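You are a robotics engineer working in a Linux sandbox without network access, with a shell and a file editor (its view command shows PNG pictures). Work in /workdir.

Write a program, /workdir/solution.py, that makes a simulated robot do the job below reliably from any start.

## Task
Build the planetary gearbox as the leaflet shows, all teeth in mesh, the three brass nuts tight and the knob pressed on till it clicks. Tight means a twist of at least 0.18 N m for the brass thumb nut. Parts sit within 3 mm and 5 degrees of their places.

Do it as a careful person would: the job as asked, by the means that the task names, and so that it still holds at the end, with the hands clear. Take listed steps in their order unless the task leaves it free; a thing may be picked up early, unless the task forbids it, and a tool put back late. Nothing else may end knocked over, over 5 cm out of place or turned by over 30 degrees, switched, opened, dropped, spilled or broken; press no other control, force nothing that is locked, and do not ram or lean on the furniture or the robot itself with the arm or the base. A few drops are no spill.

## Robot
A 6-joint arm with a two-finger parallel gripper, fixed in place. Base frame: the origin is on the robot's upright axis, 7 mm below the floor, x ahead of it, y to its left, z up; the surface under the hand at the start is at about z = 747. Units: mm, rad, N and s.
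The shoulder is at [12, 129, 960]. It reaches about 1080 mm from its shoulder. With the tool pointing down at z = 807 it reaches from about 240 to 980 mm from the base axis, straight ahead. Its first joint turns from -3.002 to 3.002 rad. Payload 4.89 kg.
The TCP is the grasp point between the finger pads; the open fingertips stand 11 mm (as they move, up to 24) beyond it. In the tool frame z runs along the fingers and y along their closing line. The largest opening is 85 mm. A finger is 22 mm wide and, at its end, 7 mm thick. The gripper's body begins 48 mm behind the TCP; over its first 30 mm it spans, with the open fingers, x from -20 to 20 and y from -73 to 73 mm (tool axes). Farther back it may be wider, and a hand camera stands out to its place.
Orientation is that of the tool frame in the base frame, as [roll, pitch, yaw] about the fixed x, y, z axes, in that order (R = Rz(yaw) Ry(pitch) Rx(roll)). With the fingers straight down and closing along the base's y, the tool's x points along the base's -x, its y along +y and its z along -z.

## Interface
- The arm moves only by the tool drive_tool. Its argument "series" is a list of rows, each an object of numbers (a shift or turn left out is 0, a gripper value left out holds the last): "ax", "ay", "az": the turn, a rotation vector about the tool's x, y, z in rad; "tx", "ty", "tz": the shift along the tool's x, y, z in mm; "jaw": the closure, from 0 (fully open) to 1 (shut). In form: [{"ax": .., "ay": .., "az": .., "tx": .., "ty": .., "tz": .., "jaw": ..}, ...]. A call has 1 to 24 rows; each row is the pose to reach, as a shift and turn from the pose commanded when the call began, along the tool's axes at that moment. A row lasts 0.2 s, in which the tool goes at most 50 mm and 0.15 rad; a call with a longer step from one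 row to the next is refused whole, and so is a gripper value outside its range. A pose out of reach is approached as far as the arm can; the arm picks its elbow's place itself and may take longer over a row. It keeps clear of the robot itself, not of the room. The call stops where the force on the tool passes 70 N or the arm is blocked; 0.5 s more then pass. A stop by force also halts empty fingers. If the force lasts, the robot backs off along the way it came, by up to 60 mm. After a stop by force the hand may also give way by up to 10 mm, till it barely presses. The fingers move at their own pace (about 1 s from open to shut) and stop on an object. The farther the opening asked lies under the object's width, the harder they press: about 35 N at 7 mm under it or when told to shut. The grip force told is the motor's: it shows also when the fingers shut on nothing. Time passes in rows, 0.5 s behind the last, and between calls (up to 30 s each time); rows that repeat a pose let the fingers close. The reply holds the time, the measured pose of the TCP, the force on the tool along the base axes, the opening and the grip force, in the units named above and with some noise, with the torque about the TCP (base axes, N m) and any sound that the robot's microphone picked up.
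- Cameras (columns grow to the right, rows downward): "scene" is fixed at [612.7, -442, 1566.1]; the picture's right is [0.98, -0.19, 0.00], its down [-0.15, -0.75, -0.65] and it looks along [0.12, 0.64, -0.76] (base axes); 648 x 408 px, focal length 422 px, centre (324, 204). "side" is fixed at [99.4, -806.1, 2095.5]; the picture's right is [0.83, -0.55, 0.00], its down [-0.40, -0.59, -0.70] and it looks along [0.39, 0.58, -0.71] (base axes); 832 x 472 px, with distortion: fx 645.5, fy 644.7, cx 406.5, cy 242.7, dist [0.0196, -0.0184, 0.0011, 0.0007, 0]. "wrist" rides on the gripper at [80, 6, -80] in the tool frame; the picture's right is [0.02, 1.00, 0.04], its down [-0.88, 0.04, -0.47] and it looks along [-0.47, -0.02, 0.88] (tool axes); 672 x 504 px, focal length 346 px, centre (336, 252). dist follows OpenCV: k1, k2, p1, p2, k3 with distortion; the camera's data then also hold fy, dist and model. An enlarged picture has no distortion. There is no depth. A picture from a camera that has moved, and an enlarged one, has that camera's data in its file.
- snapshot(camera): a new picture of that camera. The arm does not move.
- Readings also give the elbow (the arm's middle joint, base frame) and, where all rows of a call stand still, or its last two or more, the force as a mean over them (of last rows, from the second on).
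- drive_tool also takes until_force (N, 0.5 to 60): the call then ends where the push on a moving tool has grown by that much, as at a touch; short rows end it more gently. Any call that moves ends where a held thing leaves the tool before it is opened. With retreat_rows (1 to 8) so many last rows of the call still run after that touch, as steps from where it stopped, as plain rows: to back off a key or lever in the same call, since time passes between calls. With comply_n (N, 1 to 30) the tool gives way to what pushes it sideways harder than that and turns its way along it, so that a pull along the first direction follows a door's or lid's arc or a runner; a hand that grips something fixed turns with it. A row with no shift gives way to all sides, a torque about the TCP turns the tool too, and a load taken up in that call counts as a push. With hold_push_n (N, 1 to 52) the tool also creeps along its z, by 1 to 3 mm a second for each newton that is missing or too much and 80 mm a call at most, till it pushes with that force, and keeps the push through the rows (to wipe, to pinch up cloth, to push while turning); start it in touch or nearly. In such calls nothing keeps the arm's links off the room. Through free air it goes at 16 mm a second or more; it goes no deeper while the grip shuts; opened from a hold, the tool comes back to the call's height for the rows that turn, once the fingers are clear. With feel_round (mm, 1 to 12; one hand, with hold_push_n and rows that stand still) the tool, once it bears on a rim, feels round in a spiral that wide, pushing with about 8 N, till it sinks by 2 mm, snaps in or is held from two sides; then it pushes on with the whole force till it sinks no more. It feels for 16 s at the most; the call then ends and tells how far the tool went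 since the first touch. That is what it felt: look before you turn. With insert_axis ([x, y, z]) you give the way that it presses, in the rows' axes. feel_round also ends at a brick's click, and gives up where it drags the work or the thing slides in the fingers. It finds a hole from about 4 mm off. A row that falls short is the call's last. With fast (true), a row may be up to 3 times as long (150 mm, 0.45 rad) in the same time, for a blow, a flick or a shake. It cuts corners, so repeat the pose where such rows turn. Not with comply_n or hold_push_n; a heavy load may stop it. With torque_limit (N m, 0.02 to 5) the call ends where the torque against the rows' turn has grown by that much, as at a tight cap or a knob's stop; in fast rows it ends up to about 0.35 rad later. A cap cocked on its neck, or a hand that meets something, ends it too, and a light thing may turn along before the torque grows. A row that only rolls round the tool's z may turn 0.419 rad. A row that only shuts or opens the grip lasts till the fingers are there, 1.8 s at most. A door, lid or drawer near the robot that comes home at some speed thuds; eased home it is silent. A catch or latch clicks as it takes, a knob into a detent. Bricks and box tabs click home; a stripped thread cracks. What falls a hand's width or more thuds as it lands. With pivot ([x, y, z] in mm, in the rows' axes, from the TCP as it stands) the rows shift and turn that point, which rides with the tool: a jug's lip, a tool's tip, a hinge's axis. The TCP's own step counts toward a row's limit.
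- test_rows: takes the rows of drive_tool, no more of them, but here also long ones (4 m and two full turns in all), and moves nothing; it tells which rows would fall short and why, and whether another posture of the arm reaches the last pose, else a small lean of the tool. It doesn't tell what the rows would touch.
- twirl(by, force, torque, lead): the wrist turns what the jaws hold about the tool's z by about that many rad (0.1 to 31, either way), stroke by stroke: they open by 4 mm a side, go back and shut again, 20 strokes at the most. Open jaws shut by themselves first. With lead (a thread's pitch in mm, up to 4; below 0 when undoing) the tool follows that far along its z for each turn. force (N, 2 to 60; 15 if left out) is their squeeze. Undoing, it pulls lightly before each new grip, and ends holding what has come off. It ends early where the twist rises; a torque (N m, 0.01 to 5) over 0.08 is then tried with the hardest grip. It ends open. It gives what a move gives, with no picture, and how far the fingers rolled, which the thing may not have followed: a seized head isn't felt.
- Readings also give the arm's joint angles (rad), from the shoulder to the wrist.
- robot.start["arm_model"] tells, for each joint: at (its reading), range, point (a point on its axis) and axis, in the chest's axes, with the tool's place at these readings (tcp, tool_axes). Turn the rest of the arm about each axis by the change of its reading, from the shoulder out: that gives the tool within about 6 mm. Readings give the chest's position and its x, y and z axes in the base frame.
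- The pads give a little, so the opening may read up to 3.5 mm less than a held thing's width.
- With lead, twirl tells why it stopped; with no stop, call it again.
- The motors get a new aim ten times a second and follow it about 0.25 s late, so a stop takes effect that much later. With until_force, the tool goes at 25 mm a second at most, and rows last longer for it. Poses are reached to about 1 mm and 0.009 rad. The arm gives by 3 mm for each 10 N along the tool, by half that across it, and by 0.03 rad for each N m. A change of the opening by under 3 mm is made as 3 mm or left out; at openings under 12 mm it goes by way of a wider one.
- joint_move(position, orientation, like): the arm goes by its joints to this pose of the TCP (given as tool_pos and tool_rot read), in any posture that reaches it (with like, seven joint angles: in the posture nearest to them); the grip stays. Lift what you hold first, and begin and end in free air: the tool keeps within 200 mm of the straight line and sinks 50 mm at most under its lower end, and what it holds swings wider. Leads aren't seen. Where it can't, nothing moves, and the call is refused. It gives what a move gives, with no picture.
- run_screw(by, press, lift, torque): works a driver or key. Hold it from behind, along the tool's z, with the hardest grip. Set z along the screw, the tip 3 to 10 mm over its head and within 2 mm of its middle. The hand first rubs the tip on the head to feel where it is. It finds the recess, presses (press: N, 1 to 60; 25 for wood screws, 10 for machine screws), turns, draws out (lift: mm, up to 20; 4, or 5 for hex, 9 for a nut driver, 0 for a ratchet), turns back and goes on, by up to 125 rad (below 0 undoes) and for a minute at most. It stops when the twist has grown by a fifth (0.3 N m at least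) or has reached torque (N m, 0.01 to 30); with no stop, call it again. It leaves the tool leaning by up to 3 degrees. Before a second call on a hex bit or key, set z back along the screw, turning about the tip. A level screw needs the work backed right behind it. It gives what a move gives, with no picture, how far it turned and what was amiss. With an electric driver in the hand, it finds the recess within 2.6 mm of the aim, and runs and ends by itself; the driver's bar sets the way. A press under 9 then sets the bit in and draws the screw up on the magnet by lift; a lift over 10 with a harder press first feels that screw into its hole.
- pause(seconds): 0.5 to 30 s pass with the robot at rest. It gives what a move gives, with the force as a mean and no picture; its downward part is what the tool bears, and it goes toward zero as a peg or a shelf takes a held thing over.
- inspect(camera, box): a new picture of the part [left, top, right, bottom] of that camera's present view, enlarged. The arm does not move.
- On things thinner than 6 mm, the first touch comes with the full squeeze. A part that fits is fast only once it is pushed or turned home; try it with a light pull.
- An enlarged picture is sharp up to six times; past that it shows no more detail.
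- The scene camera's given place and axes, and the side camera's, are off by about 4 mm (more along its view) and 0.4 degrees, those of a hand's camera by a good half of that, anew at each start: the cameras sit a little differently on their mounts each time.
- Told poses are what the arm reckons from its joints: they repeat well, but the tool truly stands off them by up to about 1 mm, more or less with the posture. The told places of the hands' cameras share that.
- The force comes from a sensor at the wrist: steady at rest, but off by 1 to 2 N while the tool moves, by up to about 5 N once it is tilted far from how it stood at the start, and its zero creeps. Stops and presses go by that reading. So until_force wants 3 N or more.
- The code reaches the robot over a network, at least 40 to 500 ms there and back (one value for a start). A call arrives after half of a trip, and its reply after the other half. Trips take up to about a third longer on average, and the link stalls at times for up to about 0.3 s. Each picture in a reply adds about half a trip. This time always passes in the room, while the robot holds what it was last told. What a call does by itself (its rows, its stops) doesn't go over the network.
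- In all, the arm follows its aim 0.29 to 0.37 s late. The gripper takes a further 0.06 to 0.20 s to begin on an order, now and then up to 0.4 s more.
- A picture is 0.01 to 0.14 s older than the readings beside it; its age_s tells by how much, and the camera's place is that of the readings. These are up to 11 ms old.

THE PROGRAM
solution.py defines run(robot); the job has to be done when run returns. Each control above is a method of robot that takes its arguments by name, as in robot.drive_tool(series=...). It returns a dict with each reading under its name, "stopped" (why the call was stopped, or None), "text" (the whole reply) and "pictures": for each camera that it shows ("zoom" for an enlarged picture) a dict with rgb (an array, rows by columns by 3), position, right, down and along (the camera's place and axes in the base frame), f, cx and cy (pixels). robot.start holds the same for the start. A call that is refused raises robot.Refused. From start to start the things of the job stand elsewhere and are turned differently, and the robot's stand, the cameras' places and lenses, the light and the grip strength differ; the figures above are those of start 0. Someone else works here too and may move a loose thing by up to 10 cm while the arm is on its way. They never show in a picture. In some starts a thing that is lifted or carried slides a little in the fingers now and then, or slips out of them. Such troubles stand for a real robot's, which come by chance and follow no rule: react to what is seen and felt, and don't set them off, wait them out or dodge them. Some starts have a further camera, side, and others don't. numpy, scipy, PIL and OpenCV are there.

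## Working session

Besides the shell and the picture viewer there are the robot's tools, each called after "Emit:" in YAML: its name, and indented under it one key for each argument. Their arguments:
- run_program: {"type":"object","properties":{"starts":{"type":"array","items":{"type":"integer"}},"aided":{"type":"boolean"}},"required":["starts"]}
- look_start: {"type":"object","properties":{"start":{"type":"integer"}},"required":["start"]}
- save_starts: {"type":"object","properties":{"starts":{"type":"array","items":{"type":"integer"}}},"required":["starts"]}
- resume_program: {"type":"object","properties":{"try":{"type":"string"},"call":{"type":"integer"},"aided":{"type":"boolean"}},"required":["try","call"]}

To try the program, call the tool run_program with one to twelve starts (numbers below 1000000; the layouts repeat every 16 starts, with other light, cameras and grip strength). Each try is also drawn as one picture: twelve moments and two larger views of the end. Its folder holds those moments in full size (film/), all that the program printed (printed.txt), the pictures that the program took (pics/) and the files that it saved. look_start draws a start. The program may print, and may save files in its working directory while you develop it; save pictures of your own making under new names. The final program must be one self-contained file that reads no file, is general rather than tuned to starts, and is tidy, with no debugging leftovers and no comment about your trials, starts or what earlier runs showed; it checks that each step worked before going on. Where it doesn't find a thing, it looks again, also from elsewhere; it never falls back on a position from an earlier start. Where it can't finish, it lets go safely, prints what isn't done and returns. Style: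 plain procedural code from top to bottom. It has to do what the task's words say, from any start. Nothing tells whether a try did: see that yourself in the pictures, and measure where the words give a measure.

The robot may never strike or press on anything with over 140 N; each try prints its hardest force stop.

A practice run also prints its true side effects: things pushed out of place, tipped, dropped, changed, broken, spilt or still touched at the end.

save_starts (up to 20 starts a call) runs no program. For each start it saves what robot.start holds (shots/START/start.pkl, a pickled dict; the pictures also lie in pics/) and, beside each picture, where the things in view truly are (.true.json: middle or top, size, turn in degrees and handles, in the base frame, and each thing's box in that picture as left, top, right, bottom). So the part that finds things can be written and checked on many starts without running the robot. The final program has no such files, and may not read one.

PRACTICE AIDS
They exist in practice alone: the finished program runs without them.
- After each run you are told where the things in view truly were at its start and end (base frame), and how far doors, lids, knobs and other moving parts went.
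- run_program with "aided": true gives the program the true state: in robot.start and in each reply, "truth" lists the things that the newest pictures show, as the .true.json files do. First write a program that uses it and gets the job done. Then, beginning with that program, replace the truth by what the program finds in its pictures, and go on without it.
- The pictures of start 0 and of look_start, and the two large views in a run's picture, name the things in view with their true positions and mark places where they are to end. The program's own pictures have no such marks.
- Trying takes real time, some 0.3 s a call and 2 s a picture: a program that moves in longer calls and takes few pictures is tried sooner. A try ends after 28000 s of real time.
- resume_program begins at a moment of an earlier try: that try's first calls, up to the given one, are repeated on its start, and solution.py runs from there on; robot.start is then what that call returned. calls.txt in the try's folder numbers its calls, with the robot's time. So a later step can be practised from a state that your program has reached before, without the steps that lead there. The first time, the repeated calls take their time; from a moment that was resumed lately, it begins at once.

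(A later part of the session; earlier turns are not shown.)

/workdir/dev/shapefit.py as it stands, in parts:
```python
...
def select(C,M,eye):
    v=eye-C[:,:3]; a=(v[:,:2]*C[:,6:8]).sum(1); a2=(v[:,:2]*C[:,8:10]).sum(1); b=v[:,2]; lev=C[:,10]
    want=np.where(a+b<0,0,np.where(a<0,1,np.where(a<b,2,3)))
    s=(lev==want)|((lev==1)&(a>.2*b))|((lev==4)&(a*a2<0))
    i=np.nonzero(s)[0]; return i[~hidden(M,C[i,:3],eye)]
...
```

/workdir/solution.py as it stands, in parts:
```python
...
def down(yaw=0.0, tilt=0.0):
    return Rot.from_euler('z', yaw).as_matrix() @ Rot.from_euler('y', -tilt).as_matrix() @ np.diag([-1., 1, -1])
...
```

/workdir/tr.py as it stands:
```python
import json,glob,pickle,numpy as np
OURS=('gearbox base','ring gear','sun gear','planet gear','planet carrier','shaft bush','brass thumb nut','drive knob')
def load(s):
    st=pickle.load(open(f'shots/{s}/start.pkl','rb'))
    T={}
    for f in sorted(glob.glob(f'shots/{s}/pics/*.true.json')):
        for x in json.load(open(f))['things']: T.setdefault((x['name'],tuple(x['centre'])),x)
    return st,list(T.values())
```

View /workdir/tmp/a.png

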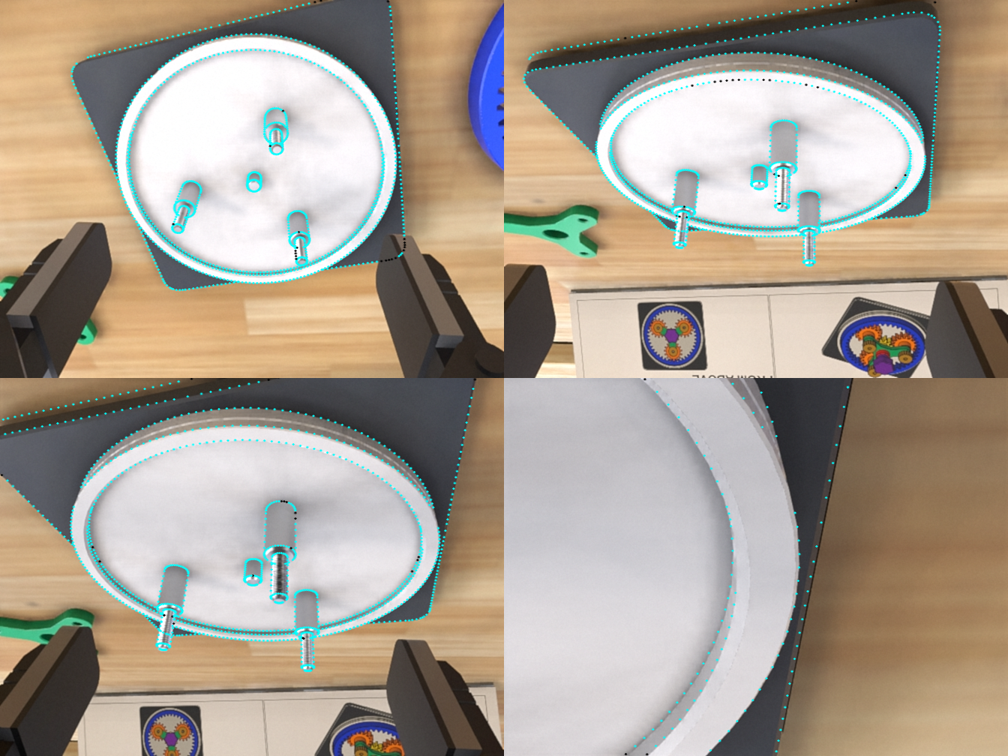

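View /workdir/tmp/b.png

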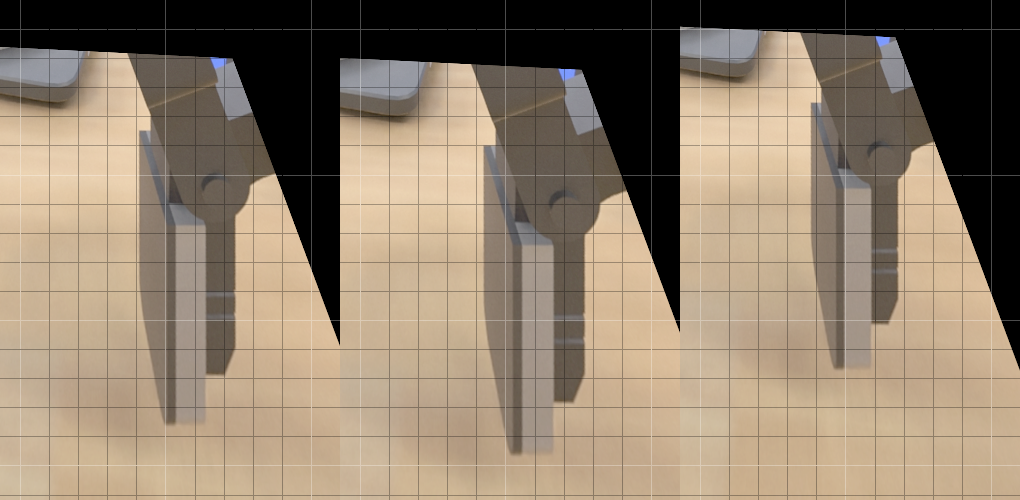

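```bash
cd /workdir; cat > src/a_shapes.py <<'EOF'
"""Builds the planetary gearbox: ring, sun, three planets, carrier, three nuts, bush, knob.

Parts are spotted by colour and measured by fitting their outlines to enlarged pictures of the
hand camera: on the bench, again in the fingers, and once more in their place.
Poses are 4x4 matrices in the base frame, in mm. A part's origin is the middle of its foot.
"""
import cv2
import numpy as np
from scipy.spatial.transform import Rotation

# Kit measures at unit scale; the scale of the kit at hand is measured.
STUD_CIRCLE = 40.5
FLOOR, RIM, SHOULDER, STUD_TOP = 17.8, 21.8, 40.8, 59.5
TEETH = {'ring': 42, 'sun': 12, 'planet': 15}
MAP_STEP = 0.2

# What is known at the moment: the robot, its readings, the calibration and the parts' poses.
now = {}


# ---------------------------------------------------------------- poses

def shift(x=0.0, y=0.0, z=0.0):
    pose = np.eye(4)
    pose[:3, 3] = x, y, z
    return pose


def turn(x=0.0, y=0.0, z=0.0):
    pose = np.eye(4)
    pose[:3, :3] = cv2.Rodrigues(np.array([x, y, z], float))[0]
    return pose


def inverse(pose):
    return np.linalg.inv(pose)


def apply(pose, points):
    return np.asarray(points, float) @ pose[:3, :3].T + pose[:3, 3]


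def rotvec(pose):
    return Rotation.from_matrix(pose[:3, :3]).as_rotvec()


def yaw_of(pose):
    return np.arctan2(pose[1, 0] - pose[0, 1], pose[0, 0] + pose[1, 1])


def tilt_of(pose):
    return np.arccos(np.clip(pose[2, 2], -1, 1))


def wrap(angle, period=2 * np.pi):
    return (angle + period / 2) % period - period / 2


def heading(angle):
    return np.array([np.cos(angle), np.sin(angle), 0.0])


def unit(vectors):
    return vectors / np.maximum(np.linalg.norm(vectors, axis=-1, keepdims=True), 1e-9)


# ---------------------------------------------------------------- shapes of the parts

def circle(radius, count=72, lobes=0, depth=0.0, at=(0, 0)):
    a = np.arange(count) * 2 * np.pi / count
    return (radius + depth * np.cos(lobes * a))[:, None] * np.c_[np.cos(a), np.sin(a)] + at


def star(half, count, pieces=1):
    """Outline of count equal arms, from the points (along, across) of one flank."""
    half = np.array(half, float)
    arm = np.r_[half * [1, -1], half[::-1]]
    corners = np.concatenate([arm @ turn(z=2 * np.pi * k / count)[:2, :2].T for k in range(count)])
    steps = (np.roll(corners, -1, 0) - corners)[:, None] * (np.arange(pieces) / pieces)[:, None]
    return (corners[:, None] + steps).reshape(-1, 2)


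def prism(outline, low, high, top, foot, hole=False, sides=False):
    """An upright solid or hole, with chamfers at its top and foot."""
    return dict(outline=outline, low=low, high=high, top=top, foot=foot, hole=hole, sides=sides)


def shape(period, *prisms):
    """Edge points and height maps of a part that looks the same after a turn by period."""
    radius = max(np.linalg.norm(p['outline'], axis=1).max() for p in prisms)
    size = int(2 * (radius + 1) / MAP_STEP) + 1
    roof, floor = np.full((size, size), -1e3, np.float32), np.full((size, size), 1e3, np.float32)
    edges = []
    for p in prisms:
        outline = p['outline']
        along = np.roll(outline, -1, 0) - outline
        middle, along, ones = outline + along / 2, unit(along), np.ones(len(outline))
        out = np.c_[along[:, 1], -along[:, 0]] * (-1 if p['hole'] else 1)
        levels = (p['top'], p['high']), (0, p['high'] - p['top']), (0, p['low'] + p['foot']), (p['foot'], p['low'])
        for level, (inset, z) in enumerate(levels):
            edges.append(np.c_[middle - inset * out, z * ones, along, 0 * ones, out, out, level * ones])
        for z in np.arange(p['low'] + 1, p['high'] - 1.5, 1.0) if p['sides'] else ():
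            edges.append(np.c_[outline, z * ones, 0 * along, ones, out, np.roll(out, 1, 0), 4 * ones])
        mask = np.zeros((size, size), np.uint8)
        cv2.fillPoly(mask, [np.round((outline + radius + 1) / MAP_STEP).astype(np.int32)], 1)
        disc = cv2.getStructuringElement(cv2.MORPH_ELLIPSE, (int((p['top'] + 0.3) / MAP_STEP) * 2 + 1,) * 2)
        if p['hole']:
            roof[cv2.dilate(mask, disc) > 0] = p['low'] - 0.3
        else:
            mask = cv2.erode(mask, disc) > 0
            roof[mask], floor[mask] = p['high'], np.minimum(floor[mask], p['low'])
    return dict(edges=np.concatenate(edges), roof=roof, floor=floor, radius=radius, period=period,
                height=max(p['high'] for p in prisms))


def make_shapes():
    studs = [STUD_CIRCLE * heading(2 * np.pi * k / 3)[:2] for k in range(3)]
    plate = [77.5 + 10.6 * heading(a)[:2] for a in np.radians([44, 30, 15, 0])]
    plate += [(88.1, y) for y in np.arange(75, 0, -3.0)]
    arm = list(np.linspace((8.58, 14.62), (18.06, 9.95), 4, endpoint=False))
    arm += list(np.linspace((18.06, 9.95), (STUD_CIRCLE, 9.95), 8, endpoint=False))
    arm += [studs[0] + 9.95 * heading(a)[:2] for a in np.radians(np.arange(90, 0, -12))]
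    hexagon = star([(4.74, 2.19), (4.74, 1.1)], 6) @ turn(z=np.pi / 6)[:2, :2].T
    hexagon = star([(4.74, 2.73)], 6, 5) @ turn(z=np.pi / 6)[:2, :2].T
    hexagon = hexagon[np.linalg.norm(np.roll(hexagon, -1, 0) - hexagon, axis=1) > 0.1]
    return {
        'base': shape(
            2 * np.pi,
            prism(star(plate, 4), 4, 11.7, 0.9, 0.9),
            prism(circle(83.35, 200), 12, RIM, 0.4, 0.4),
            prism(circle(76.8, 200), FLOOR, RIM, 1.3, 0, hole=True),
            prism(circle(4, 30), FLOOR, 28.4, 1.25, 0, sides=True),
            *[prism(circle(6, 36, at=s), FLOOR, SHOULDER, 1.25, 0, sides=True) for s in studs],
            *[prism(circle(2.97, 24, at=s), SHOULDER, STUD_TOP, 1.25, 0, sides=True) for s in studs]),
        'ring': shape(
            2 * np.pi / TEETH['ring'],
            prism(circle(76.05, 300), 0, 14.5, 0.7, 0.7),
            prism(star([(60.6, 3.18), (66.64, 1.04)], TEETH['ring'], 3), 0, 14.5, 0.5, 0.5, hole=True)),
        'sun': shape(
            np.pi / 3,
            prism(star([(14.2, 2.0), (16.56, 2.32), (17.83, 2.24), (19.2, 1.77), (20.7, 0.95)], TEETH['sun'], 2),
                  0, 12.1, 0.7, 0.7),
            prism(circle(11), 12.1, 21, 0.55, 0, sides=True),
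            prism(circle(5.96, 48), 21, 40.55, 0.55, 0, sides=True),
            prism(hexagon, 40.55, 50.9, 1.3, 0, sides=True)),
        'planet': shape(
            2 * np.pi / TEETH['planet'],
            prism(star([(18.7, 2.12), (20.8, 2.38), (22.2, 2.25), (23.67, 1.77), (25.18, 0.98)], TEETH['planet'], 2),
                  0, 12.15, 0.8, 0.7),
            prism(circle(11), 12.15, 22.05, 0.6, 0, sides=True),
            prism(circle(6.2), 0, 22.05, 0.36, 0.36, hole=True)),
        'carrier': shape(
            2 * np.pi / 3,
            prism(star(arm, 3, 2), 0, 8, 0.55, 0.55),
            prism(circle(9.23), 0, 8, 0.85, 0.85, hole=True),
            *[prism(circle(3.24, 36, at=s), 0, 8, 0.8, 0.8, hole=True) for s in studs]),
        'nut': shape(
            np.pi / 9,
            prism(circle(7.2, 48), 0, 5.75, 0, 0.35, sides=True),
            prism(circle(12.37, 144, 18, 0.41), 5.75, 16, 0.35, 0.35),
            prism(circle(3.36), 0, 16, 0.37, 0.37, hole=True)),
        'bush': shape(
            0.01,
            prism(circle(9.05), 0, 5.05, 0, 0.6, sides=True),
            prism(circle(13, 120), 5.05, 14.5, 0.62, 0.62, sides=True),
            prism(circle(6.24), 0, 14.5, 0.4, 0.4, hole=True)),
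        'knob': shape(
            np.pi / 3,
            prism(circle(11.05), 0, 14, 0, 0.55, sides=True),
            prism(circle(18.5, 144, 6, 1.47), 14, 27.1, 1.55, 0.1, sides=True)),
    }


SHAPES = make_shapes()
EOF
sed -i '/hexagon = star(\[(4.74, 2.19)/d' src/a_shapes.py
cat > src/b_vision.py <<'EOF'


# ---------------------------------------------------------------- pictures

def view_of(picture):
    """A picture with its camera's pose as told."""
    told = np.eye(4)
    told[:3] = np.c_[picture['right'], picture['down'], picture['along'], picture['position']]
    return dict(rgb=picture['rgb'], told=told, pose=told, f=picture['f'], centre=np.array([picture['cx'], picture['cy']]))


def project(view, points):
    local = (np.asarray(points, float) - view['pose'][:3, 3]) @ view['pose'][:3, :3]
    return view['centre'] + view['f'] * local[..., :2] / np.maximum(local[..., 2:], 1)


def on_plane(view, pixels, z):
    """Where the rays through these pixels meet the level z."""
    pixels = (np.asarray(pixels, float) - view['centre']) / view['f']
    rays = np.concatenate([pixels, np.ones_like(pixels[..., :1])], -1) @ view['pose'][:3, :3].T
    return view['pose'][:3, 3] + rays * (z - view['pose'][2, 3]) / np.minimum(rays[..., 2:], -0.05)


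def in_frame(view, pixels, margin=3):
    return ((pixels > margin) & (pixels < np.array(view['rgb'].shape[1::-1]) - margin)).all(-1)


def sample(image, pixels):
    pixels = (pixels - 0.5).astype(np.float32)
    return cv2.remap(image, pixels[..., 0], pixels[..., 1], cv2.INTER_LINEAR, borderMode=cv2.BORDER_REPLICATE)


def enlarge(camera, middle, zoom):
    """A new picture round a pixel of the camera's present view."""
    size = np.array(now['cameras'][camera]['rgb'].shape[1::-1])
    half = size / 2 / np.clip(zoom, 1.02, 6)
    middle = np.clip(middle, half, size - half)
    reply = now['robot'].inspect(camera=camera, box=[int(round(v)) for v in np.r_[middle - half, middle + half]])
    view = view_of(reply['pictures']['zoom'])
    view['tones'] = cv2.GaussianBlur(16 * np.sqrt(view['rgb'].astype(np.float32) + 8), (0, 0), 0.9)
    if camera == 'wrist':
        view.update(pose=view['told'] @ now['camera_error'], tool=now['tool'], opening=now['opening'])
    return view


def look(point, half, camera='wrist'):
    """A new picture that shows half mm to each side of the point."""
    whole = now['cameras'][camera]
    if camera == 'wrist':
        whole = dict(whole, pose=now['tool'] @ now['mount'] @ now['camera_error'])
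    depth = apply(inverse(whole['pose']), point)[2]
    return enlarge(camera, project(whole, point), len(whole['rgb']) * depth / (2 * half * whole['f']))


def middle_of(kind, pose):
    return apply(pose, [0, 0, SHAPES[kind]['height'] * now['scale'] / 2])


def look_at(kind, pose, margin=4.0):
    size = max(SHAPES[kind]['radius'], 0.55 * SHAPES[kind]['height']) if kind != 'base' else 80
    return look(middle_of(kind, pose), size * now['scale'] + margin)


# ---------------------------------------------------------------- fitting shapes to pictures

def fingertip(opening):
    """How far the fingertips stand beyond the TCP."""
    return float(np.interp(opening, [0, 12, 24.5, 36.4, 50.4, 65, 85], [23.8, 24.1, 23.9, 22.8, 20.7, 17.5, 10.7]))


def behind_part(kind, pose, points, eye):
    """Which points this part hides from the eye."""
    form = SHAPES[kind]
    points, eye = (apply(inverse(pose), p) / now['scale'] for p in (points, eye))
    steps = np.r_[np.arange(0.6, 12, 0.5), np.arange(12, 110, 1.5)]
    way = points[:, None] + unit(eye - points)[:, None] * steps[:, None]
    cell = np.clip(np.round((way[..., :2] + form['radius'] + 1) / MAP_STEP).astype(int), 0, len(form['roof']) - 1)
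    column, row, z = cell[..., 0], cell[..., 1], way[..., 2]
    return ((z < form['roof'][row, column]) & (z > form['floor'][row, column])).any(1)


def behind_hand(view, points):
    """Which points the gripper hides from its own camera."""
    if 'tool' not in view:
        return np.zeros(len(points), bool)
    points, eye = (apply(inverse(view['tool']), p) for p in (points, view['pose'][:3, 3]))
    ray = points - eye
    way = eye + unit(ray)[:, None] * np.minimum(np.arange(40, 175, 1.5), np.linalg.norm(ray, axis=1)[:, None])[..., None]
    x, y = np.abs(way[..., 0]), np.abs(way[..., 1]) - view['opening'] / 2
    z = way[..., 2] - fingertip(view['opening'])
    pads = (x < 11.7) & (y > -0.3) & (y < 15) & (z < 0.7)
    links = (x < 21) & (y > -3 + 0.6 * (z + 33)) & (y < 18 - 2 * (z + 33)) & (z < -33)
    return (pads | links | (x < 38) & (way[..., 2] < -55)).any(1)


def visible_edges(kind, pose, view, others=()):
    """Points and directions of the part's edges that show in this view, in the part's own frame."""
    edges, eye = SHAPES[kind]['edges'], view['pose'][:3, 3]
    sight = apply(inverse(pose), eye) / now['scale'] - edges[:, :3]
    side, side_before = (sight[:, :2] * edges[:, 6:8]).sum(1), (sight[:, :2] * edges[:, 8:10]).sum(1)
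    up, upright = np.abs(sight[:, 2]), edges[:, 10] == 4
    level = np.where(sight[:, 2] > 0, edges[:, 10], 3 - edges[:, 10])
    contour = level == np.select([side < -up, side < 0, side < up], [0, 1, 2], 3)
    edges = edges[np.where(upright, side * side_before < 0, contour | (level == 1) & (side > 0.2 * up))]
    points = apply(pose, edges[:, :3] * now['scale'])
    shown = in_frame(view, project(view, points)) & ~behind_hand(view, points)
    for other, other_pose in [(kind, pose), *others]:
        shown[shown] = ~behind_part(other, other_pose, points[shown], eye)
    return edges[shown, :3], edges[shown, 3:6]


def nearest_edges(view, pixels, normals, width):
    """Offset along each normal to the best picture edge within width pixels, and its weight."""
    steps = np.arange(-width - 1, width + 1.01, 0.5)
    line = pixels[:, None] + normals[:, None] * steps[:, None]
    beside = (normals[:, ::-1] * [-1.5, 1.5])[:, None]
    tones = sum(sample(view['tones'], line + k * beside) for k in (-1, 0, 1)) / 3
    slope, steps = np.linalg.norm(tones[:, 2:] - tones[:, :-2], axis=2), steps[2:-2]
    peak = (slope[:, 1:-1] >= slope[:, 2:]) & (slope[:, 1:-1] > slope[:, :-2])
    best = (slope[:, 1:-1] * peak * np.exp(-0.5 * (steps / (0.6 * width)) ** 2)).argmax(1)
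    rows = np.arange(len(best))
    before, at, after = slope[rows, best], slope[rows, best + 1], slope[rows, best + 2]
    offset = steps[best] + np.clip(0.25 * (before - after) / np.minimum(before - 2 * at + after, -1e-6), -0.5, 0.5)
    return offset, peak[rows, best] * np.clip((at - 1.2) / 4, 0, 1)


def adjust(kind, views, model, spread, widths, others=()):
    """Least squares on edges. model(x, view) gives the view, the part's pose and the scale for
    unknowns x, which are expected within spread of 0. Returns x and the share of edges matched."""
    spread = np.array(spread, float)
    x, matched = np.zeros(len(spread)), 0.0
    for width in widths:
        found = []
        for view in views:
            seen, pose, scale = model(x, view)
            points, along = visible_edges(kind, pose, seen, others)
            if len(points) < 15:
                continue
            pixels = project(seen, apply(pose, points * scale))
            normals = unit(project(seen, apply(pose, (points + 0.1 * along) * scale)) - pixels)[:, ::-1] * [1, -1]
            per_mm = seen['f'] / apply(inverse(seen['pose']), pose[:3, 3])[2]
            span = max(2, round(width * per_mm))
            offset, weight = nearest_edges(view, pixels, normals, span)
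            sizes = np.tile([max(0.6, span / 4), max(0.8, 0.16 * per_mm)], (len(points), 1))
            found.append((view, points, pixels + normals * offset[:, None], normals, np.c_[weight, sizes]))
        if not found:
            return x, 0.0

        def errors(x):
            parts = []
            for view, points, targets, normals, _ in found:
                seen, pose, scale = model(x, view)
                parts.append(((project(seen, apply(pose, points * scale)) - targets) * normals).sum(1))
            return np.concatenate(parts)

        weight, soft, near = np.concatenate([f[4] for f in found]).T
        error = errors(x)
        slopes = np.array([(errors(x + step) - error) / 1e-4 for step in 1e-4 * np.eye(len(x))]).T
        for _ in range(6):
            trust = weight / (1 + (error / soft) ** 2) / (3 * soft) ** 2
            x = x - np.linalg.solve(slopes.T * trust @ slopes + np.diag(spread ** -2),
                                    slopes.T @ (trust * error) + x / spread ** 2)
            error = errors(x)
        matched = float(np.mean((np.abs(error) < near) * np.minimum(2 * weight, 1)))
    return x, matched


def fit(kind, pose, views, spread, widths=(1.5, 1, 0.6, 0.4, 0.3), others=(), frame=None):
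    """Refines a pose. spread is how far it may shift along and turn about the axes of frame."""
    frame = shift(*middle_of(kind, pose)) if frame is None else frame
    local = inverse(frame) @ pose

    def model(x, view):
        return view, frame @ shift(*x[:3]) @ turn(*x[3:]) @ local, now['scale']

    x, matched = adjust(kind, views, model, spread, widths, others)
    return model(x, None)[1], matched


def search(kind, poses, view, reach, others=(), step=None):
    """Slides each of the poses level by up to reach; returns them shifted, the best matching first."""
    form, middle, eye = SHAPES[kind], middle_of(kind, poses[0]), view['pose'][:3, 3]
    step = step or max(0.35, form['radius'] / 90, 0.8 * np.linalg.norm(eye - middle) / view['f'])
    slide = int(reach / step) + 1
    half = slide + int(1.2 * (form['radius'] + form['height']) / step)
    x, y = np.meshgrid(*[np.arange(-half, half + 1) * step] * 2)
    pixels = project(view, middle + np.dstack([x, y, 0 * x]))
    blur = 0.4 * step * view['f'] / np.linalg.norm(eye - middle)
    level = sample(cv2.GaussianBlur(view['tones'], (0, 0), blur), pixels)
    dx, dy = cv2.Sobel(level, -1, 1, 0) / 8, cv2.Sobel(level, -1, 0, 1) / 8
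    strength = (dx * dx + dy * dy).sum(2) + 12
    cosine, sine = (cv2.GaussianBlur(m.sum(2) / strength * in_frame(view, pixels), (0, 0), 0.8)
                    for m in (dx * dx - dy * dy, 2 * dx * dy))
    results = []
    for pose in poses:
        points, along = visible_edges(kind, pose, view, others)
        every = 1 + len(points) // 400
        spots, ahead = (on_plane(view, project(view, apply(pose, p[::every] * now['scale'])), middle[2])
                        for p in (points, points + 0.1 * along))
        angles = 2 * np.arctan2(*(ahead - spots).T[1::-1]) + np.pi
        cells = np.clip(np.round((spots - middle)[:, :2] / step).astype(int) + half - slide, 0, 2 * (half - slide))
        score = np.zeros((2 * slide + 1,) * 2, np.float32)
        for (u, v), c, s in zip(cells.tolist(), np.cos(angles).tolist(), np.sin(angles).tolist()):
            window = np.s_[v:v + 2 * slide + 1, u:u + 2 * slide + 1]
            score += c * cosine[window] + s * sine[window]
        v, u = np.unravel_index(score.argmax(), score.shape)
        results.append((score.max() / (len(cells) + 20), shift((u - slide) * step, (v - slide) * step) @ pose))
    return [pose for _, pose in sorted(results, key=lambda r: -r[0])]


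def turns_of(kind, pose, step=0.8):
    """The pose turned about the part's axis through one period, in steps of step mm at its rim."""
    form = SHAPES[kind]
    count = int(np.ceil(form['period'] * min(form['radius'], 60) / step))
    return [pose @ turn(z=a) for a in wrap(np.arange(count) * form['period'] / count, form['period'])]


def locate(kind, pose, view, reach, spread, others=(), step=0.8):
    """Finds a part of unknown turn near the pose."""
    guesses = search(kind, turns_of(kind, pose, step), view, reach, others)
    if reach > 5:
        guesses = search(kind, turns_of(kind, guesses[0], step), view, 4, others)
    fits = [fit(kind, guess, [view], spread, others=others) for guess in guesses[:3 if kind == 'sun' else 1]]
    return max(fits, key=lambda f: f[1])
EOF
cat > src/c_motion.py <<'EOF'


# ---------------------------------------------------------------- moving the arm

DOWN = np.diag([-1.0, 1.0, -1.0, 1.0])
GIVE = 0.4


def hand(point, yaw, lean=0.0):
    """Tool pose, fingers down and leaning toward yaw; the camera looks toward yaw too."""
    return shift(*point) @ turn(z=yaw) @ turn(y=-lean) @ DOWN


def hand_yaw(tool):
    return yaw_of(tool @ DOWN)


def outward(point):
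    """The direction from the arm's upright axis to the point."""
    x, y = np.asarray(point)[:2] - now['shoulder'][:2]
    return np.arctan2(y, x)


def spare_reach(tool):
    """How much farther the arm could stretch at this tool pose."""
    arm = now['arm']
    wrist = apply(tool, [0, 0, -arm['hand']]) - now['shoulder']
    pan = np.arctan2(wrist[1], wrist[0]) - np.arcsin(min(1, arm['aside'] / np.hypot(*wrist[:2])))
    aside = heading(pan + np.pi / 2)
    return arm['length'] - np.linalg.norm(wrist - arm['aside'] * aside - arm['wrist'] * unit(np.cross(tool[:3, 2], aside)))


def read(reply):
    """Takes in the readings of a reply."""
    tool = shift(*reply['tool_pos'])
    tool[:3, :3] = Rotation.from_euler('xyz', reply['tool_rot']).as_matrix()
    now.update(tool=tool, opening=reply['opening'], force=np.array(reply['contact_force']),
               grip_force=reply['grip_force'])
    now['clicked'] = now.get('clicked', False) or 'click' in reply['text']
    return reply


def drive(poses, opening=None, **options):
    """Takes the tool through the poses, one a row. Returns why it was stopped, or None."""
    for first in range(0, len(poses), 24):
        rows = []
        for pose in poses[first:first + 24]:
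            step = inverse(now['aim']) @ pose
            rows.append(dict(zip(('tx', 'ty', 'tz', 'ax', 'ay', 'az'), np.r_[step[:3, 3], rotvec(step)].tolist())))
        if opening is not None:
            rows[0]['jaw'] = float(np.clip(1 - opening / 85, 0, 1))
        reply = read(now['robot'].drive_tool(series=rows, **options))
        now['aim'] = poses[first:first + 24][-1]
        if reply['stopped'] or 'hold_push_n' in options or 'comply_n' in options:
            now['aim'] = now['tool']
        if reply['stopped']:
            return reply['stopped']
    return None


def line(start, end, step=45.0):
    """Poses from start to end; the wrist turns the way that keeps it off its stops."""
    yaws = [hand_yaw(p) for p in (start, end)]
    leans = [rotvec(p @ DOWN @ turn(z=-yaw)) for p, yaw in zip((start, end), yaws)]
    a, b = (np.r_[p[:3, 3], lean, yaw] for p, lean, yaw in zip((start, end), leans, yaws))
    count = int(max(np.linalg.norm((b - a)[:3]) / step, np.linalg.norm((b - a)[3:]) / 0.135)) + 1
    return [shift(*v[:3]) @ turn(*v[3:6]) @ turn(z=v[6]) @ DOWN for v in np.linspace(a, b, count + 1)[1:]]


def go(*ends, step=45.0, rest=1, opening=None, **options):
    """Goes straight from pose to pose and rests at the last."""
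    poses = [now['aim']]
    for end in ends:
        poses += line(poses[-1], end, step)
    return drive(poses[1:] + poses[-1:] * rest, opening, **options)


def at_height(tool, z):
    return shift(z=z - tool[2, 3]) @ tool


def travel(end, opening=None, hanging=0.0):
    """Goes up, across over everything on the bench, and down."""
    z = now['bench'] + now['tallest'] + 24 + hanging + 12
    start = now['aim']
    if start[2, 3] < z - 1 and opening is not None:
        go(at_height(start, z), rest=0)
    corners = [at_height(p, z) for p in (now['aim'], end) if p[2, 3] < z - 1]
    return go(*corners, end, opening=opening)


def settle(tool, point=(0, 0, 24), within=0.25):
    """Brings a point of the tool level with where the pose puts it. The arm ignores very small
    steps, so each try swings out a little and back."""
    for _ in range(7):
        error = tool[:3, :3].T @ (apply(now['tool'], point) - apply(tool, point))
        wrong = (np.abs(error) > within) * [1, 1, 0]
        if not wrong.any():
            return None
        now['aim'] = now['aim'] @ shift(*(wrong * error * np.where(np.abs(error) > 0.6, 0.8, 0.5)))
        stopped = drive([tool @ shift(*(wrong * np.sign(error) * -2.5)), tool, tool])
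        if stopped:
            return stopped
    return None


def set_fingers(opening):
    drive([now['aim']] * 2, opening)
EOF
cat > dev/wrap.py <<'EOF'


# ======== development wrapper ========
import pickle as _pk, time as _tm, sys as _sys
_LOG = []
_ST = dict(call=0, n=0)
class _Rob:
    def __init__(s, r): s.r = r; s.start = r.start; s.Refused = r.Refused
    def __getattr__(s, name):
        f = getattr(s.r, name)
        def g(**kw):
            r = f(**kw); _ST['call'] += 1
            if 'tool_pos' in r:
                ex = [l for l in r['text'].split('\n') if l.split(':')[0] not in ('time', 'tool_pos', 'tool_rot', 'contact_force', 'moment', 'opening', 'grip_force', 'joint angles', 'elbow', 'chest position', 'chest axes', "joints allow a turn about the tool's z of")]
                fr = _sys._getframe(1); nm = []
                while fr and len(nm) < 4: nm.append(fr.f_code.co_name); fr = fr.f_back
                line = f"#{_ST['call']} t{r['time']} {name[:5]} {'<'.join(nm[1:])} {r['tool_pos']} F{r['contact_force']} M{r['moment']} op{r['opening']} g{r['grip_force']} { {k: v for k, v in kw.items() if k != 'series'} or ''} {' | '.join(ex)}"
                _F.write(line + '\n'); _F.flush()
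            if 'truth' in r and r['truth']: _ST['truth'] = r['truth']
            return r
        return g
def _dbg(*a):
    _F.write(' '.join(str(x) for x in a) + '\n'); _F.flush()
def _ps(p): return f"{p[:3, 3].round(2).tolist()} yaw {np.degrees(yaw_of(p)):.2f} tilt {np.degrees(p[:2, 2]).round(2).tolist()}" + (' FLIP' if p[2, 2] < 0.5 else '')
_enlarge = enlarge
def enlarge(*a, **k):
    v = _enlarge(*a, **k); v['n'] = _ST['call']
    cv2.imwrite(f"v{v['n']:04d}.png", v['rgb'][..., ::-1]) if _SAVE else None
    _LOG.append(('view', {k: x for k, x in v.items() if k not in ('rgb', 'tones')}))
    return v
_fit = fit
def fit(kind, pose, views, spread, *a, **k):
    t = _tm.process_time()
    p, m = _fit(kind, pose, views, spread, *a, **k)
    fr = _sys._getframe(1); nm = []
    while fr and len(nm) < 3:
        if fr.f_code.co_name[0] != '<': nm.append(fr.f_code.co_name)
        fr = fr.f_back
    if 'spot_parts' not in nm:
        _dbg(f"  fit[{len(_LOG)}]", kind, '<'.join(nm[:2]), [v['n'] for v in views], _ps(p), 'moved', (p - pose)[:3, 3].round(2).tolist(), f'm={m:.2f}')
        _LOG.append(('fit', kind, pose, [v['n'] for v in views], spread, a, k, p, m, now['scale']))
    return p, m
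_print = print
def print(*a):
    _print(*a); _dbg('PRINT', *a)
def _snap(tag):
    _pk.dump({k: v for k, v in now.items() if k != 'robot'}, open(f"now_{_ST['call']}_{tag}.pkl", 'wb')); _dbg('SNAP', _ST['call'], tag)
_SAVE = False
_run = run
def run(robot):
    global _F
    _F = open('trace.txt', 'w'); np.set_printoptions(suppress=True, precision=3, linewidth=200)
    try:
        _run(_Rob(robot))
    finally:
        _pk.dump(_LOG, open('log.pkl', 'wb')); _dbg('cpu', _tm.process_time())
EOF
cat > src/d_job.py <<'EOF'


# ---------------------------------------------------------------- getting one's bearings

LYING = (5, 5, 0.7, 0.004, 0.004, 0.2)
FREE = (3, 3, 3, 0.1, 0.1, 0.2)


def begin(robot):
    now.clear()
    start = read(robot.start)
    model = start['arm_model']
    points, axes = np.array(model['point']), np.array(model['axis'])
    links = np.diff(points, axis=0)
    wrist = points[5] + axes[5] * (links[5] @ axes[5])
    now.update(
        robot=robot, aim=now['tool'], scale=1.0, bench=740.0, tallest=66.0, camera_error=np.eye(4),
        cameras={name: view_of(picture) for name, picture in start['pictures'].items()},
        shoulder=points[0] + start['chest position'], built={}, loose=[],
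        arm=dict(length=np.linalg.norm(np.cross(links[2:4], axes[1]), axis=1).sum(),
                 aside=(wrist - points[0]) @ axes[1], wrist=abs(links[5] @ axes[5]),
                 hand=np.linalg.norm(model['tcp'] - wrist)))
    now['mount'] = inverse(now['tool']) @ now['cameras']['wrist']['told']


def calibrate(ring):
    """Finds the hand camera's true seat, the kit's scale and the bench's height from views of the ring."""
    views, spots, facing = [], [], outward(ring[:3, 3])
    for yaw, lean, height in ((0, 0, 130), (-1.5, 0, 100), (0, 0.35, 100), (1.5, 0, 100)):
        point = ring[:3, 3] + [0, 0, height] - (15 + 130 * lean) * heading(facing + yaw)
        tool = hand(point, facing + yaw, lean)
        tool = shift(*(min(0, spare_reach(tool) - 25) * heading(facing))) @ tool
        travel(tool, 85)
        views.append(look_at('ring', ring, 25 if not views else 8))
        ring, matched = locate('ring', ring, views[-1], 25 if len(views) == 1 else 12, (10, 10, 20, 0.004, 0.004, 0.2))
        spots.append(ring)
    eyes = [v['pose'][:3, 3] for v in views]
    slopes = np.concatenate([np.c_[np.eye(3), eye - spot[:3, 3]] for eye, spot in zip(eyes, spots)])
    solved = np.linalg.lstsq(slopes, np.concatenate(eyes), rcond=None)[0]
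    ring, now['scale'] = shift(*solved[:3]) @ turn(z=yaw_of(ring)), now['scale'] * solved[3]

    def model(x, view):
        seen = dict(view, pose=view['told'] @ shift(*x[:3]) @ turn(*x[3:6]))
        return seen, shift(*x[6:9]) @ ring @ turn(*x[9:12]), now['scale'] + x[12]

    x, matched = adjust('ring', views, model, [2, 2, 3] + [0.005] * 3 + [5, 5, 5, 0.002, 0.002, 0.05, 0.03],
                        (3, 2.5, 2, 1.5, 1, 0.6, 0.5))
    _, ring, now['scale'] = model(x, views[0])
    now.update(camera_error=shift(*x[:3]) @ turn(*x[3:6]), bench=ring[2, 3])
    _dbg('calib', x, matched, now['scale'], _ps(ring))
    return ring
EOF
cat > exp/e4.py <<'EOF'


NAMES = {'gearbox base': 'base', 'ring gear': 'ring', 'sun gear': 'sun', 'planet gear': 'planet', 'planet carrier': 'carrier', 'shaft bush': 'bush', 'brass thumb nut': 'nut', 'drive knob': 'knob'}
# width, height of the fingertips over the foot, offset of the grip (ahead, left)
GRIPS = dict(ring=(16.5, 6.5, 0, 67.8), sun=(12, 25, 0, 0), planet=(22, 13.7, 0, 0), carrier=(20, 1.5, 30, 0), nut=(25.4, 6.5, 0, 0), bush=(26, 7.5, 4, 0), knob=(35.5, 14, 0, 0))
def pick(kind, pose, yaw):
    k = now['scale']; width, tip, ahead, left = (v * k for v in GRIPS[kind])
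    h = SHAPES[kind]['height'] * k
    travel(hand(pose[:3, 3] + [0, 0, max(h + 35, 2 * SHAPES[kind]['radius'] - 40)], yaw), 85 if kind in ('ring', 'carrier') else 60)
    pose, m = locate(kind, pose, look_at(kind, pose, 12), 12, LYING)
    if kind in ('carrier', 'knob'): yaw += wrap(yaw_of(pose) - yaw, SHAPES[kind]['period'])
    if kind == 'ring': yaw += wrap(yaw_of(pose) + np.pi / 42 - yaw - np.pi / 2, SHAPES[kind]['period'])
    tool = hand(pose[:3, 3] + ahead * heading(yaw) + left * heading(yaw + np.pi / 2) + [0, 0, tip + fingertip(width)], yaw)
    go(shift(z=h - tip + 6) @ tool, opening=width + 12, rest=2)
    settle(shift(z=h - tip + 6) @ tool)
    go(tool, step=10)
    set_fingers(0)
    hold = inverse(now['tool']) @ pose
    go(shift(z=30) @ tool, step=10)
    return in_hand(kind, hold)
def in_hand(kind, hold):
    pose = now['tool'] @ hold
    p, m = fit(kind, pose, [look_at(kind, pose)], (2, 1, 2, .03, .05, .1), frame=now['tool'] @ shift(z=20))
    h2 = inverse(now['tool']) @ p
    _dbg('   in hand', kind, h2[:3, 3], 'change', (h2 - hold)[:3, 3], np.degrees(rotvec(h2 @ inverse(hold))))
    return h2
def insert(kind, hold, goal, above, yaw, period):
    goal = goal @ turn(z=np.round(wrap(yaw - hand_yaw(goal @ inverse(hold))) / period) * period)
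    travel(shift(z=above) @ goal @ inverse(hold), hanging=hold[2, 3] - 24)
    hold = in_hand(kind, hold)
    go(shift(z=above) @ goal @ inverse(hold))
    settle(shift(z=above) @ goal @ inverse(hold), hold[:3, 3])
    _dbg('   before', _ps(inverse(goal) @ now['tool'] @ hold))
    go(shift(z=-3) @ goal @ inverse(hold), step=3, rest=0, until_force=6)
    _dbg('   after', _ps(inverse(goal) @ now['tool'] @ hold))
    if (now['tool'] @ hold)[2, 3] > goal[2, 3] + 1.2 and kind not in ('nut',):
        hold = in_hand(kind, hold)
        go(shift(z=-8) @ goal @ inverse(hold), step=2, rest=0, until_force=15)
        _dbg('   after2', _ps(inverse(goal) @ now['tool'] @ hold))
    return hold, goal
def leave(name, kind, goal):
    set_fingers(GRIPS[kind][0] * now['scale'] + 4)
    go(shift(z=45) @ now['aim'], step=15)
    if kind == 'ring': go(hand(goal[:3, 3] + [0, 0, 100], hand_yaw(now['aim'])))
    set_fingers(85)
    p, m = locate(kind, goal, look_at(kind, goal), 3, FREE, list(now['built'].values()))
    _dbg('   placed', kind, _ps(inverse(goal) @ p))
    now['built'][name] = (kind, p); _snap(name)
def run(robot):
    begin(robot)
    P = {}
    for t in TRUTH:
        if t['name'] in NAMES: P.setdefault(NAMES[t['name']], []).append(shift(*t['centre'][:2], 740))
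    ring = calibrate(P['ring'][0]); k = now['scale']
    for v in P.values():
        for p in v: p[2, 3] = now['bench']
    base = P['base'][0]; f = outward(base[:3, 3]); views = []
    for yaw in (1.2, -1.2, 0):
        travel(hand(base[:3, 3] + [0, 0, 105], f + yaw))
        views.append(look_at('base', base, 15))
        if len(views) == 1: base, m = locate('base', base, views[0], 10, LYING, step=2)
        views.append(look(base[:3, 3] + [0, 0, 35], 48))
        fit('base', base, views[-1:], LYING); fit('base', base, views[-2:-1], LYING)
    base, m = fit('base', base, views, LYING)
    base = shift(*base[:3, 3]) @ turn(z=yaw_of(base))
    B = now['built']; B['base'] = ('base', base)
    hold = pick('ring', ring, outward(ring[:3, 3]) + .5)
    yaw = f + wrap(yaw_of(base) + np.pi / 3 - np.pi / 2 - f, 2 * np.pi / 3)
    hold, goal = insert('ring', hold, base @ shift(z=FLOOR * k), 9, yaw, .001); leave('ring', 'ring', goal)
    hold = pick('sun', P['sun'][0], outward(P['sun'][0][:3, 3]))
    a = yaw_of(base); ring_phase = 42 * (yaw_of(B['ring'][1]) - a)
    hold, goal = insert('sun', hold, base @ shift(z=FLOOR * k) @ turn(z=-ring_phase / 12), 15, yaw + np.pi / 6, np.pi / 6); leave('sun', 'sun', goal)
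    now['tallest'] = 70 * k
    for i in range(3):
        hold = pick('planet', P['planet'][i], outward(P['planet'][i][:3, 3]))
        a = yaw_of(base) + i * 2 * np.pi / 3
        rp = wrap(42 * (yaw_of(B['ring'][1]) - a)); sp = wrap(-12 * (yaw_of(B['sun'][1]) - a)); _dbg('phases', rp, sp)
        goal = base @ turn(z=i * 2 * np.pi / 3) @ shift(STUD_CIRCLE * k, 0, FLOOR * k) @ turn(z=(rp + wrap(sp - rp) / 2) / 15)
        hold, goal = insert('planet', hold, goal, 45, f, 2 * np.pi / 15); leave(f'planet{i}', 'planet', goal)
    hold = pick('carrier', P['carrier'][0], outward(P['carrier'][0][:3, 3]))
    hold, goal = insert('carrier', hold, base @ shift(z=SHOULDER * k), 32, f, 2 * np.pi / 3); leave('carrier', 'carrier', goal)
    for i in range(3):
        hold = pick('nut', P['nut'][i], outward(P['nut'][i][:3, 3]))
        goal = base @ turn(z=i * 2 * np.pi / 3) @ shift(STUD_CIRCLE * k, 0, (SHOULDER + 8) * k)
        hold, goal = insert('nut', hold, goal, 15, f, .001)
        _snap(f'nutpre{i}')
        for j in range(4):
            r = read(robot.twirl(by=31 if j else 6, force=15, torque=.26, lead=1.0)); now['aim'] = now['tool']
            fit('nut', now['tool'] @ hold, [look_at('nut', now['tool'] @ hold)], FREE)
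            if r['stopped']: break
        leave(f'nut{i}', 'nut', goal)
    hold = pick('bush', P['bush'][0], outward(P['bush'][0][:3, 3]))
    yaw = f + wrap(yaw_of(base) - f, 2 * np.pi / 3)
    hold, goal = insert('bush', hold, base @ shift(z=(SHOULDER + 2.95) * k), 29, yaw, .001); leave('bush', 'bush', goal)
    hold = pick('knob', P['knob'][0], outward(P['knob'][0][:3, 3]))
    hold, goal = insert('knob', hold, base @ shift(z=(FLOOR + 40.55) * k) @ turn(z=yaw_of(B['sun'][1]) - yaw_of(base)), 14, yaw, np.pi / 3)
    go(shift(z=-25) @ goal @ inverse(hold), step=2, rest=0, until_force=50)
    _dbg('   after3', _ps(inverse(goal) @ now['tool'] @ hold))
    leave('knob', 'knob', goal)
EOF
cat > mk.sh <<'EOF'
#!/bin/bash
# usage: mk.sh start exp.py   -> solution.py with truth of that start
cd /workdir
cat src/a_shapes.py src/b_vision.py src/c_motion.py src/d_job.py $2 dev/wrap.py > solution.py
python3 -c "
from tr import *
print('TRUTH =',[{k:t[k] for k in ('name','centre')} for t in load($1)[1]])" >> solution.py
EOF
chmod +x mk.sh; ./mk.sh 14 exp/e4.py; python3 -c "import solution"
```

```text
(no output)
```

Emit:
run_program:
  starts: [14]
  aided: true

```text
start 14: the program ran to its end; ended at 801 s after 265 calls; force stops 0; side effects: none; picture: runs/007_start14/film.png
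truly, at the start (base frame, mm): gearbox base middle [680.0, 28.0, 766.0], turned -76.0 degrees; ring gear middle [579.0, 235.0, 744.0], turned -81.0 degrees; sun gear middle [527.0, -7.0, 762.0], turned 143.0 degrees; planet gear middle [635.0, 433.0, 747.0], turned -14.0 degrees; planet gear middle [515.0, -111.0, 747.0], turned 175.0 degrees; planet gear middle [576.0, 380.0, 747.0], turned -65.0 degrees; planet carrier middle [641.0, -287.0, 740.0], turned 122.0 degrees; shaft bush middle [749.0, -195.0, 744.0], turned 19.0 degrees; brass thumb nut middle [516.0, 373.0, 744.0], turned -80.0 degrees; brass thumb nut middle [868.0, 242.0, 744.0], turned -165.0 degrees; brass thumb nut middle [459.0, -149.0, 744.0], turned 34.0 degrees; drive knob middle [464.0, -259.0, 750.0], turned 0.0 degrees
truly, at the end (base frame, mm): gearbox base middle [680.0, 28.0, 766.0], turned -76.0 degrees; ring gear middle [591.0, 216.0, 744.0], turned -86.0 degrees; sun gear middle [680.0, 28.0, 780.0], turned 171.0 degrees; planet gear middle [720.0, 38.0, 765.0], turned -39.0 degrees; planet gear middle [652.0, 57.0, 765.0], turned -159.0 degrees; planet gear middle [669.0, -11.0, 765.0], turned -87.0 degrees; planet carrier middle [678.0, 18.0, 781.0], turned 164.0 degrees; shaft bush middle [681.0, 28.0, 787.0], turned 48.0 degrees; brass thumb nut middle [720.0, 38.0, 793.0], turned -153.0 degrees; brass thumb nut middle [652.0, 57.0, 793.0], turned 145.0 degrees; brass thumb nut middle [669.0, -11.0, 793.0], turned 20.0 degrees; drive knob middle [680.0, 28.0, 809.0], turned 51.0 degrees; leaflet middle [943.0, -68.0, 866.0], turned -80.0 degrees
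```

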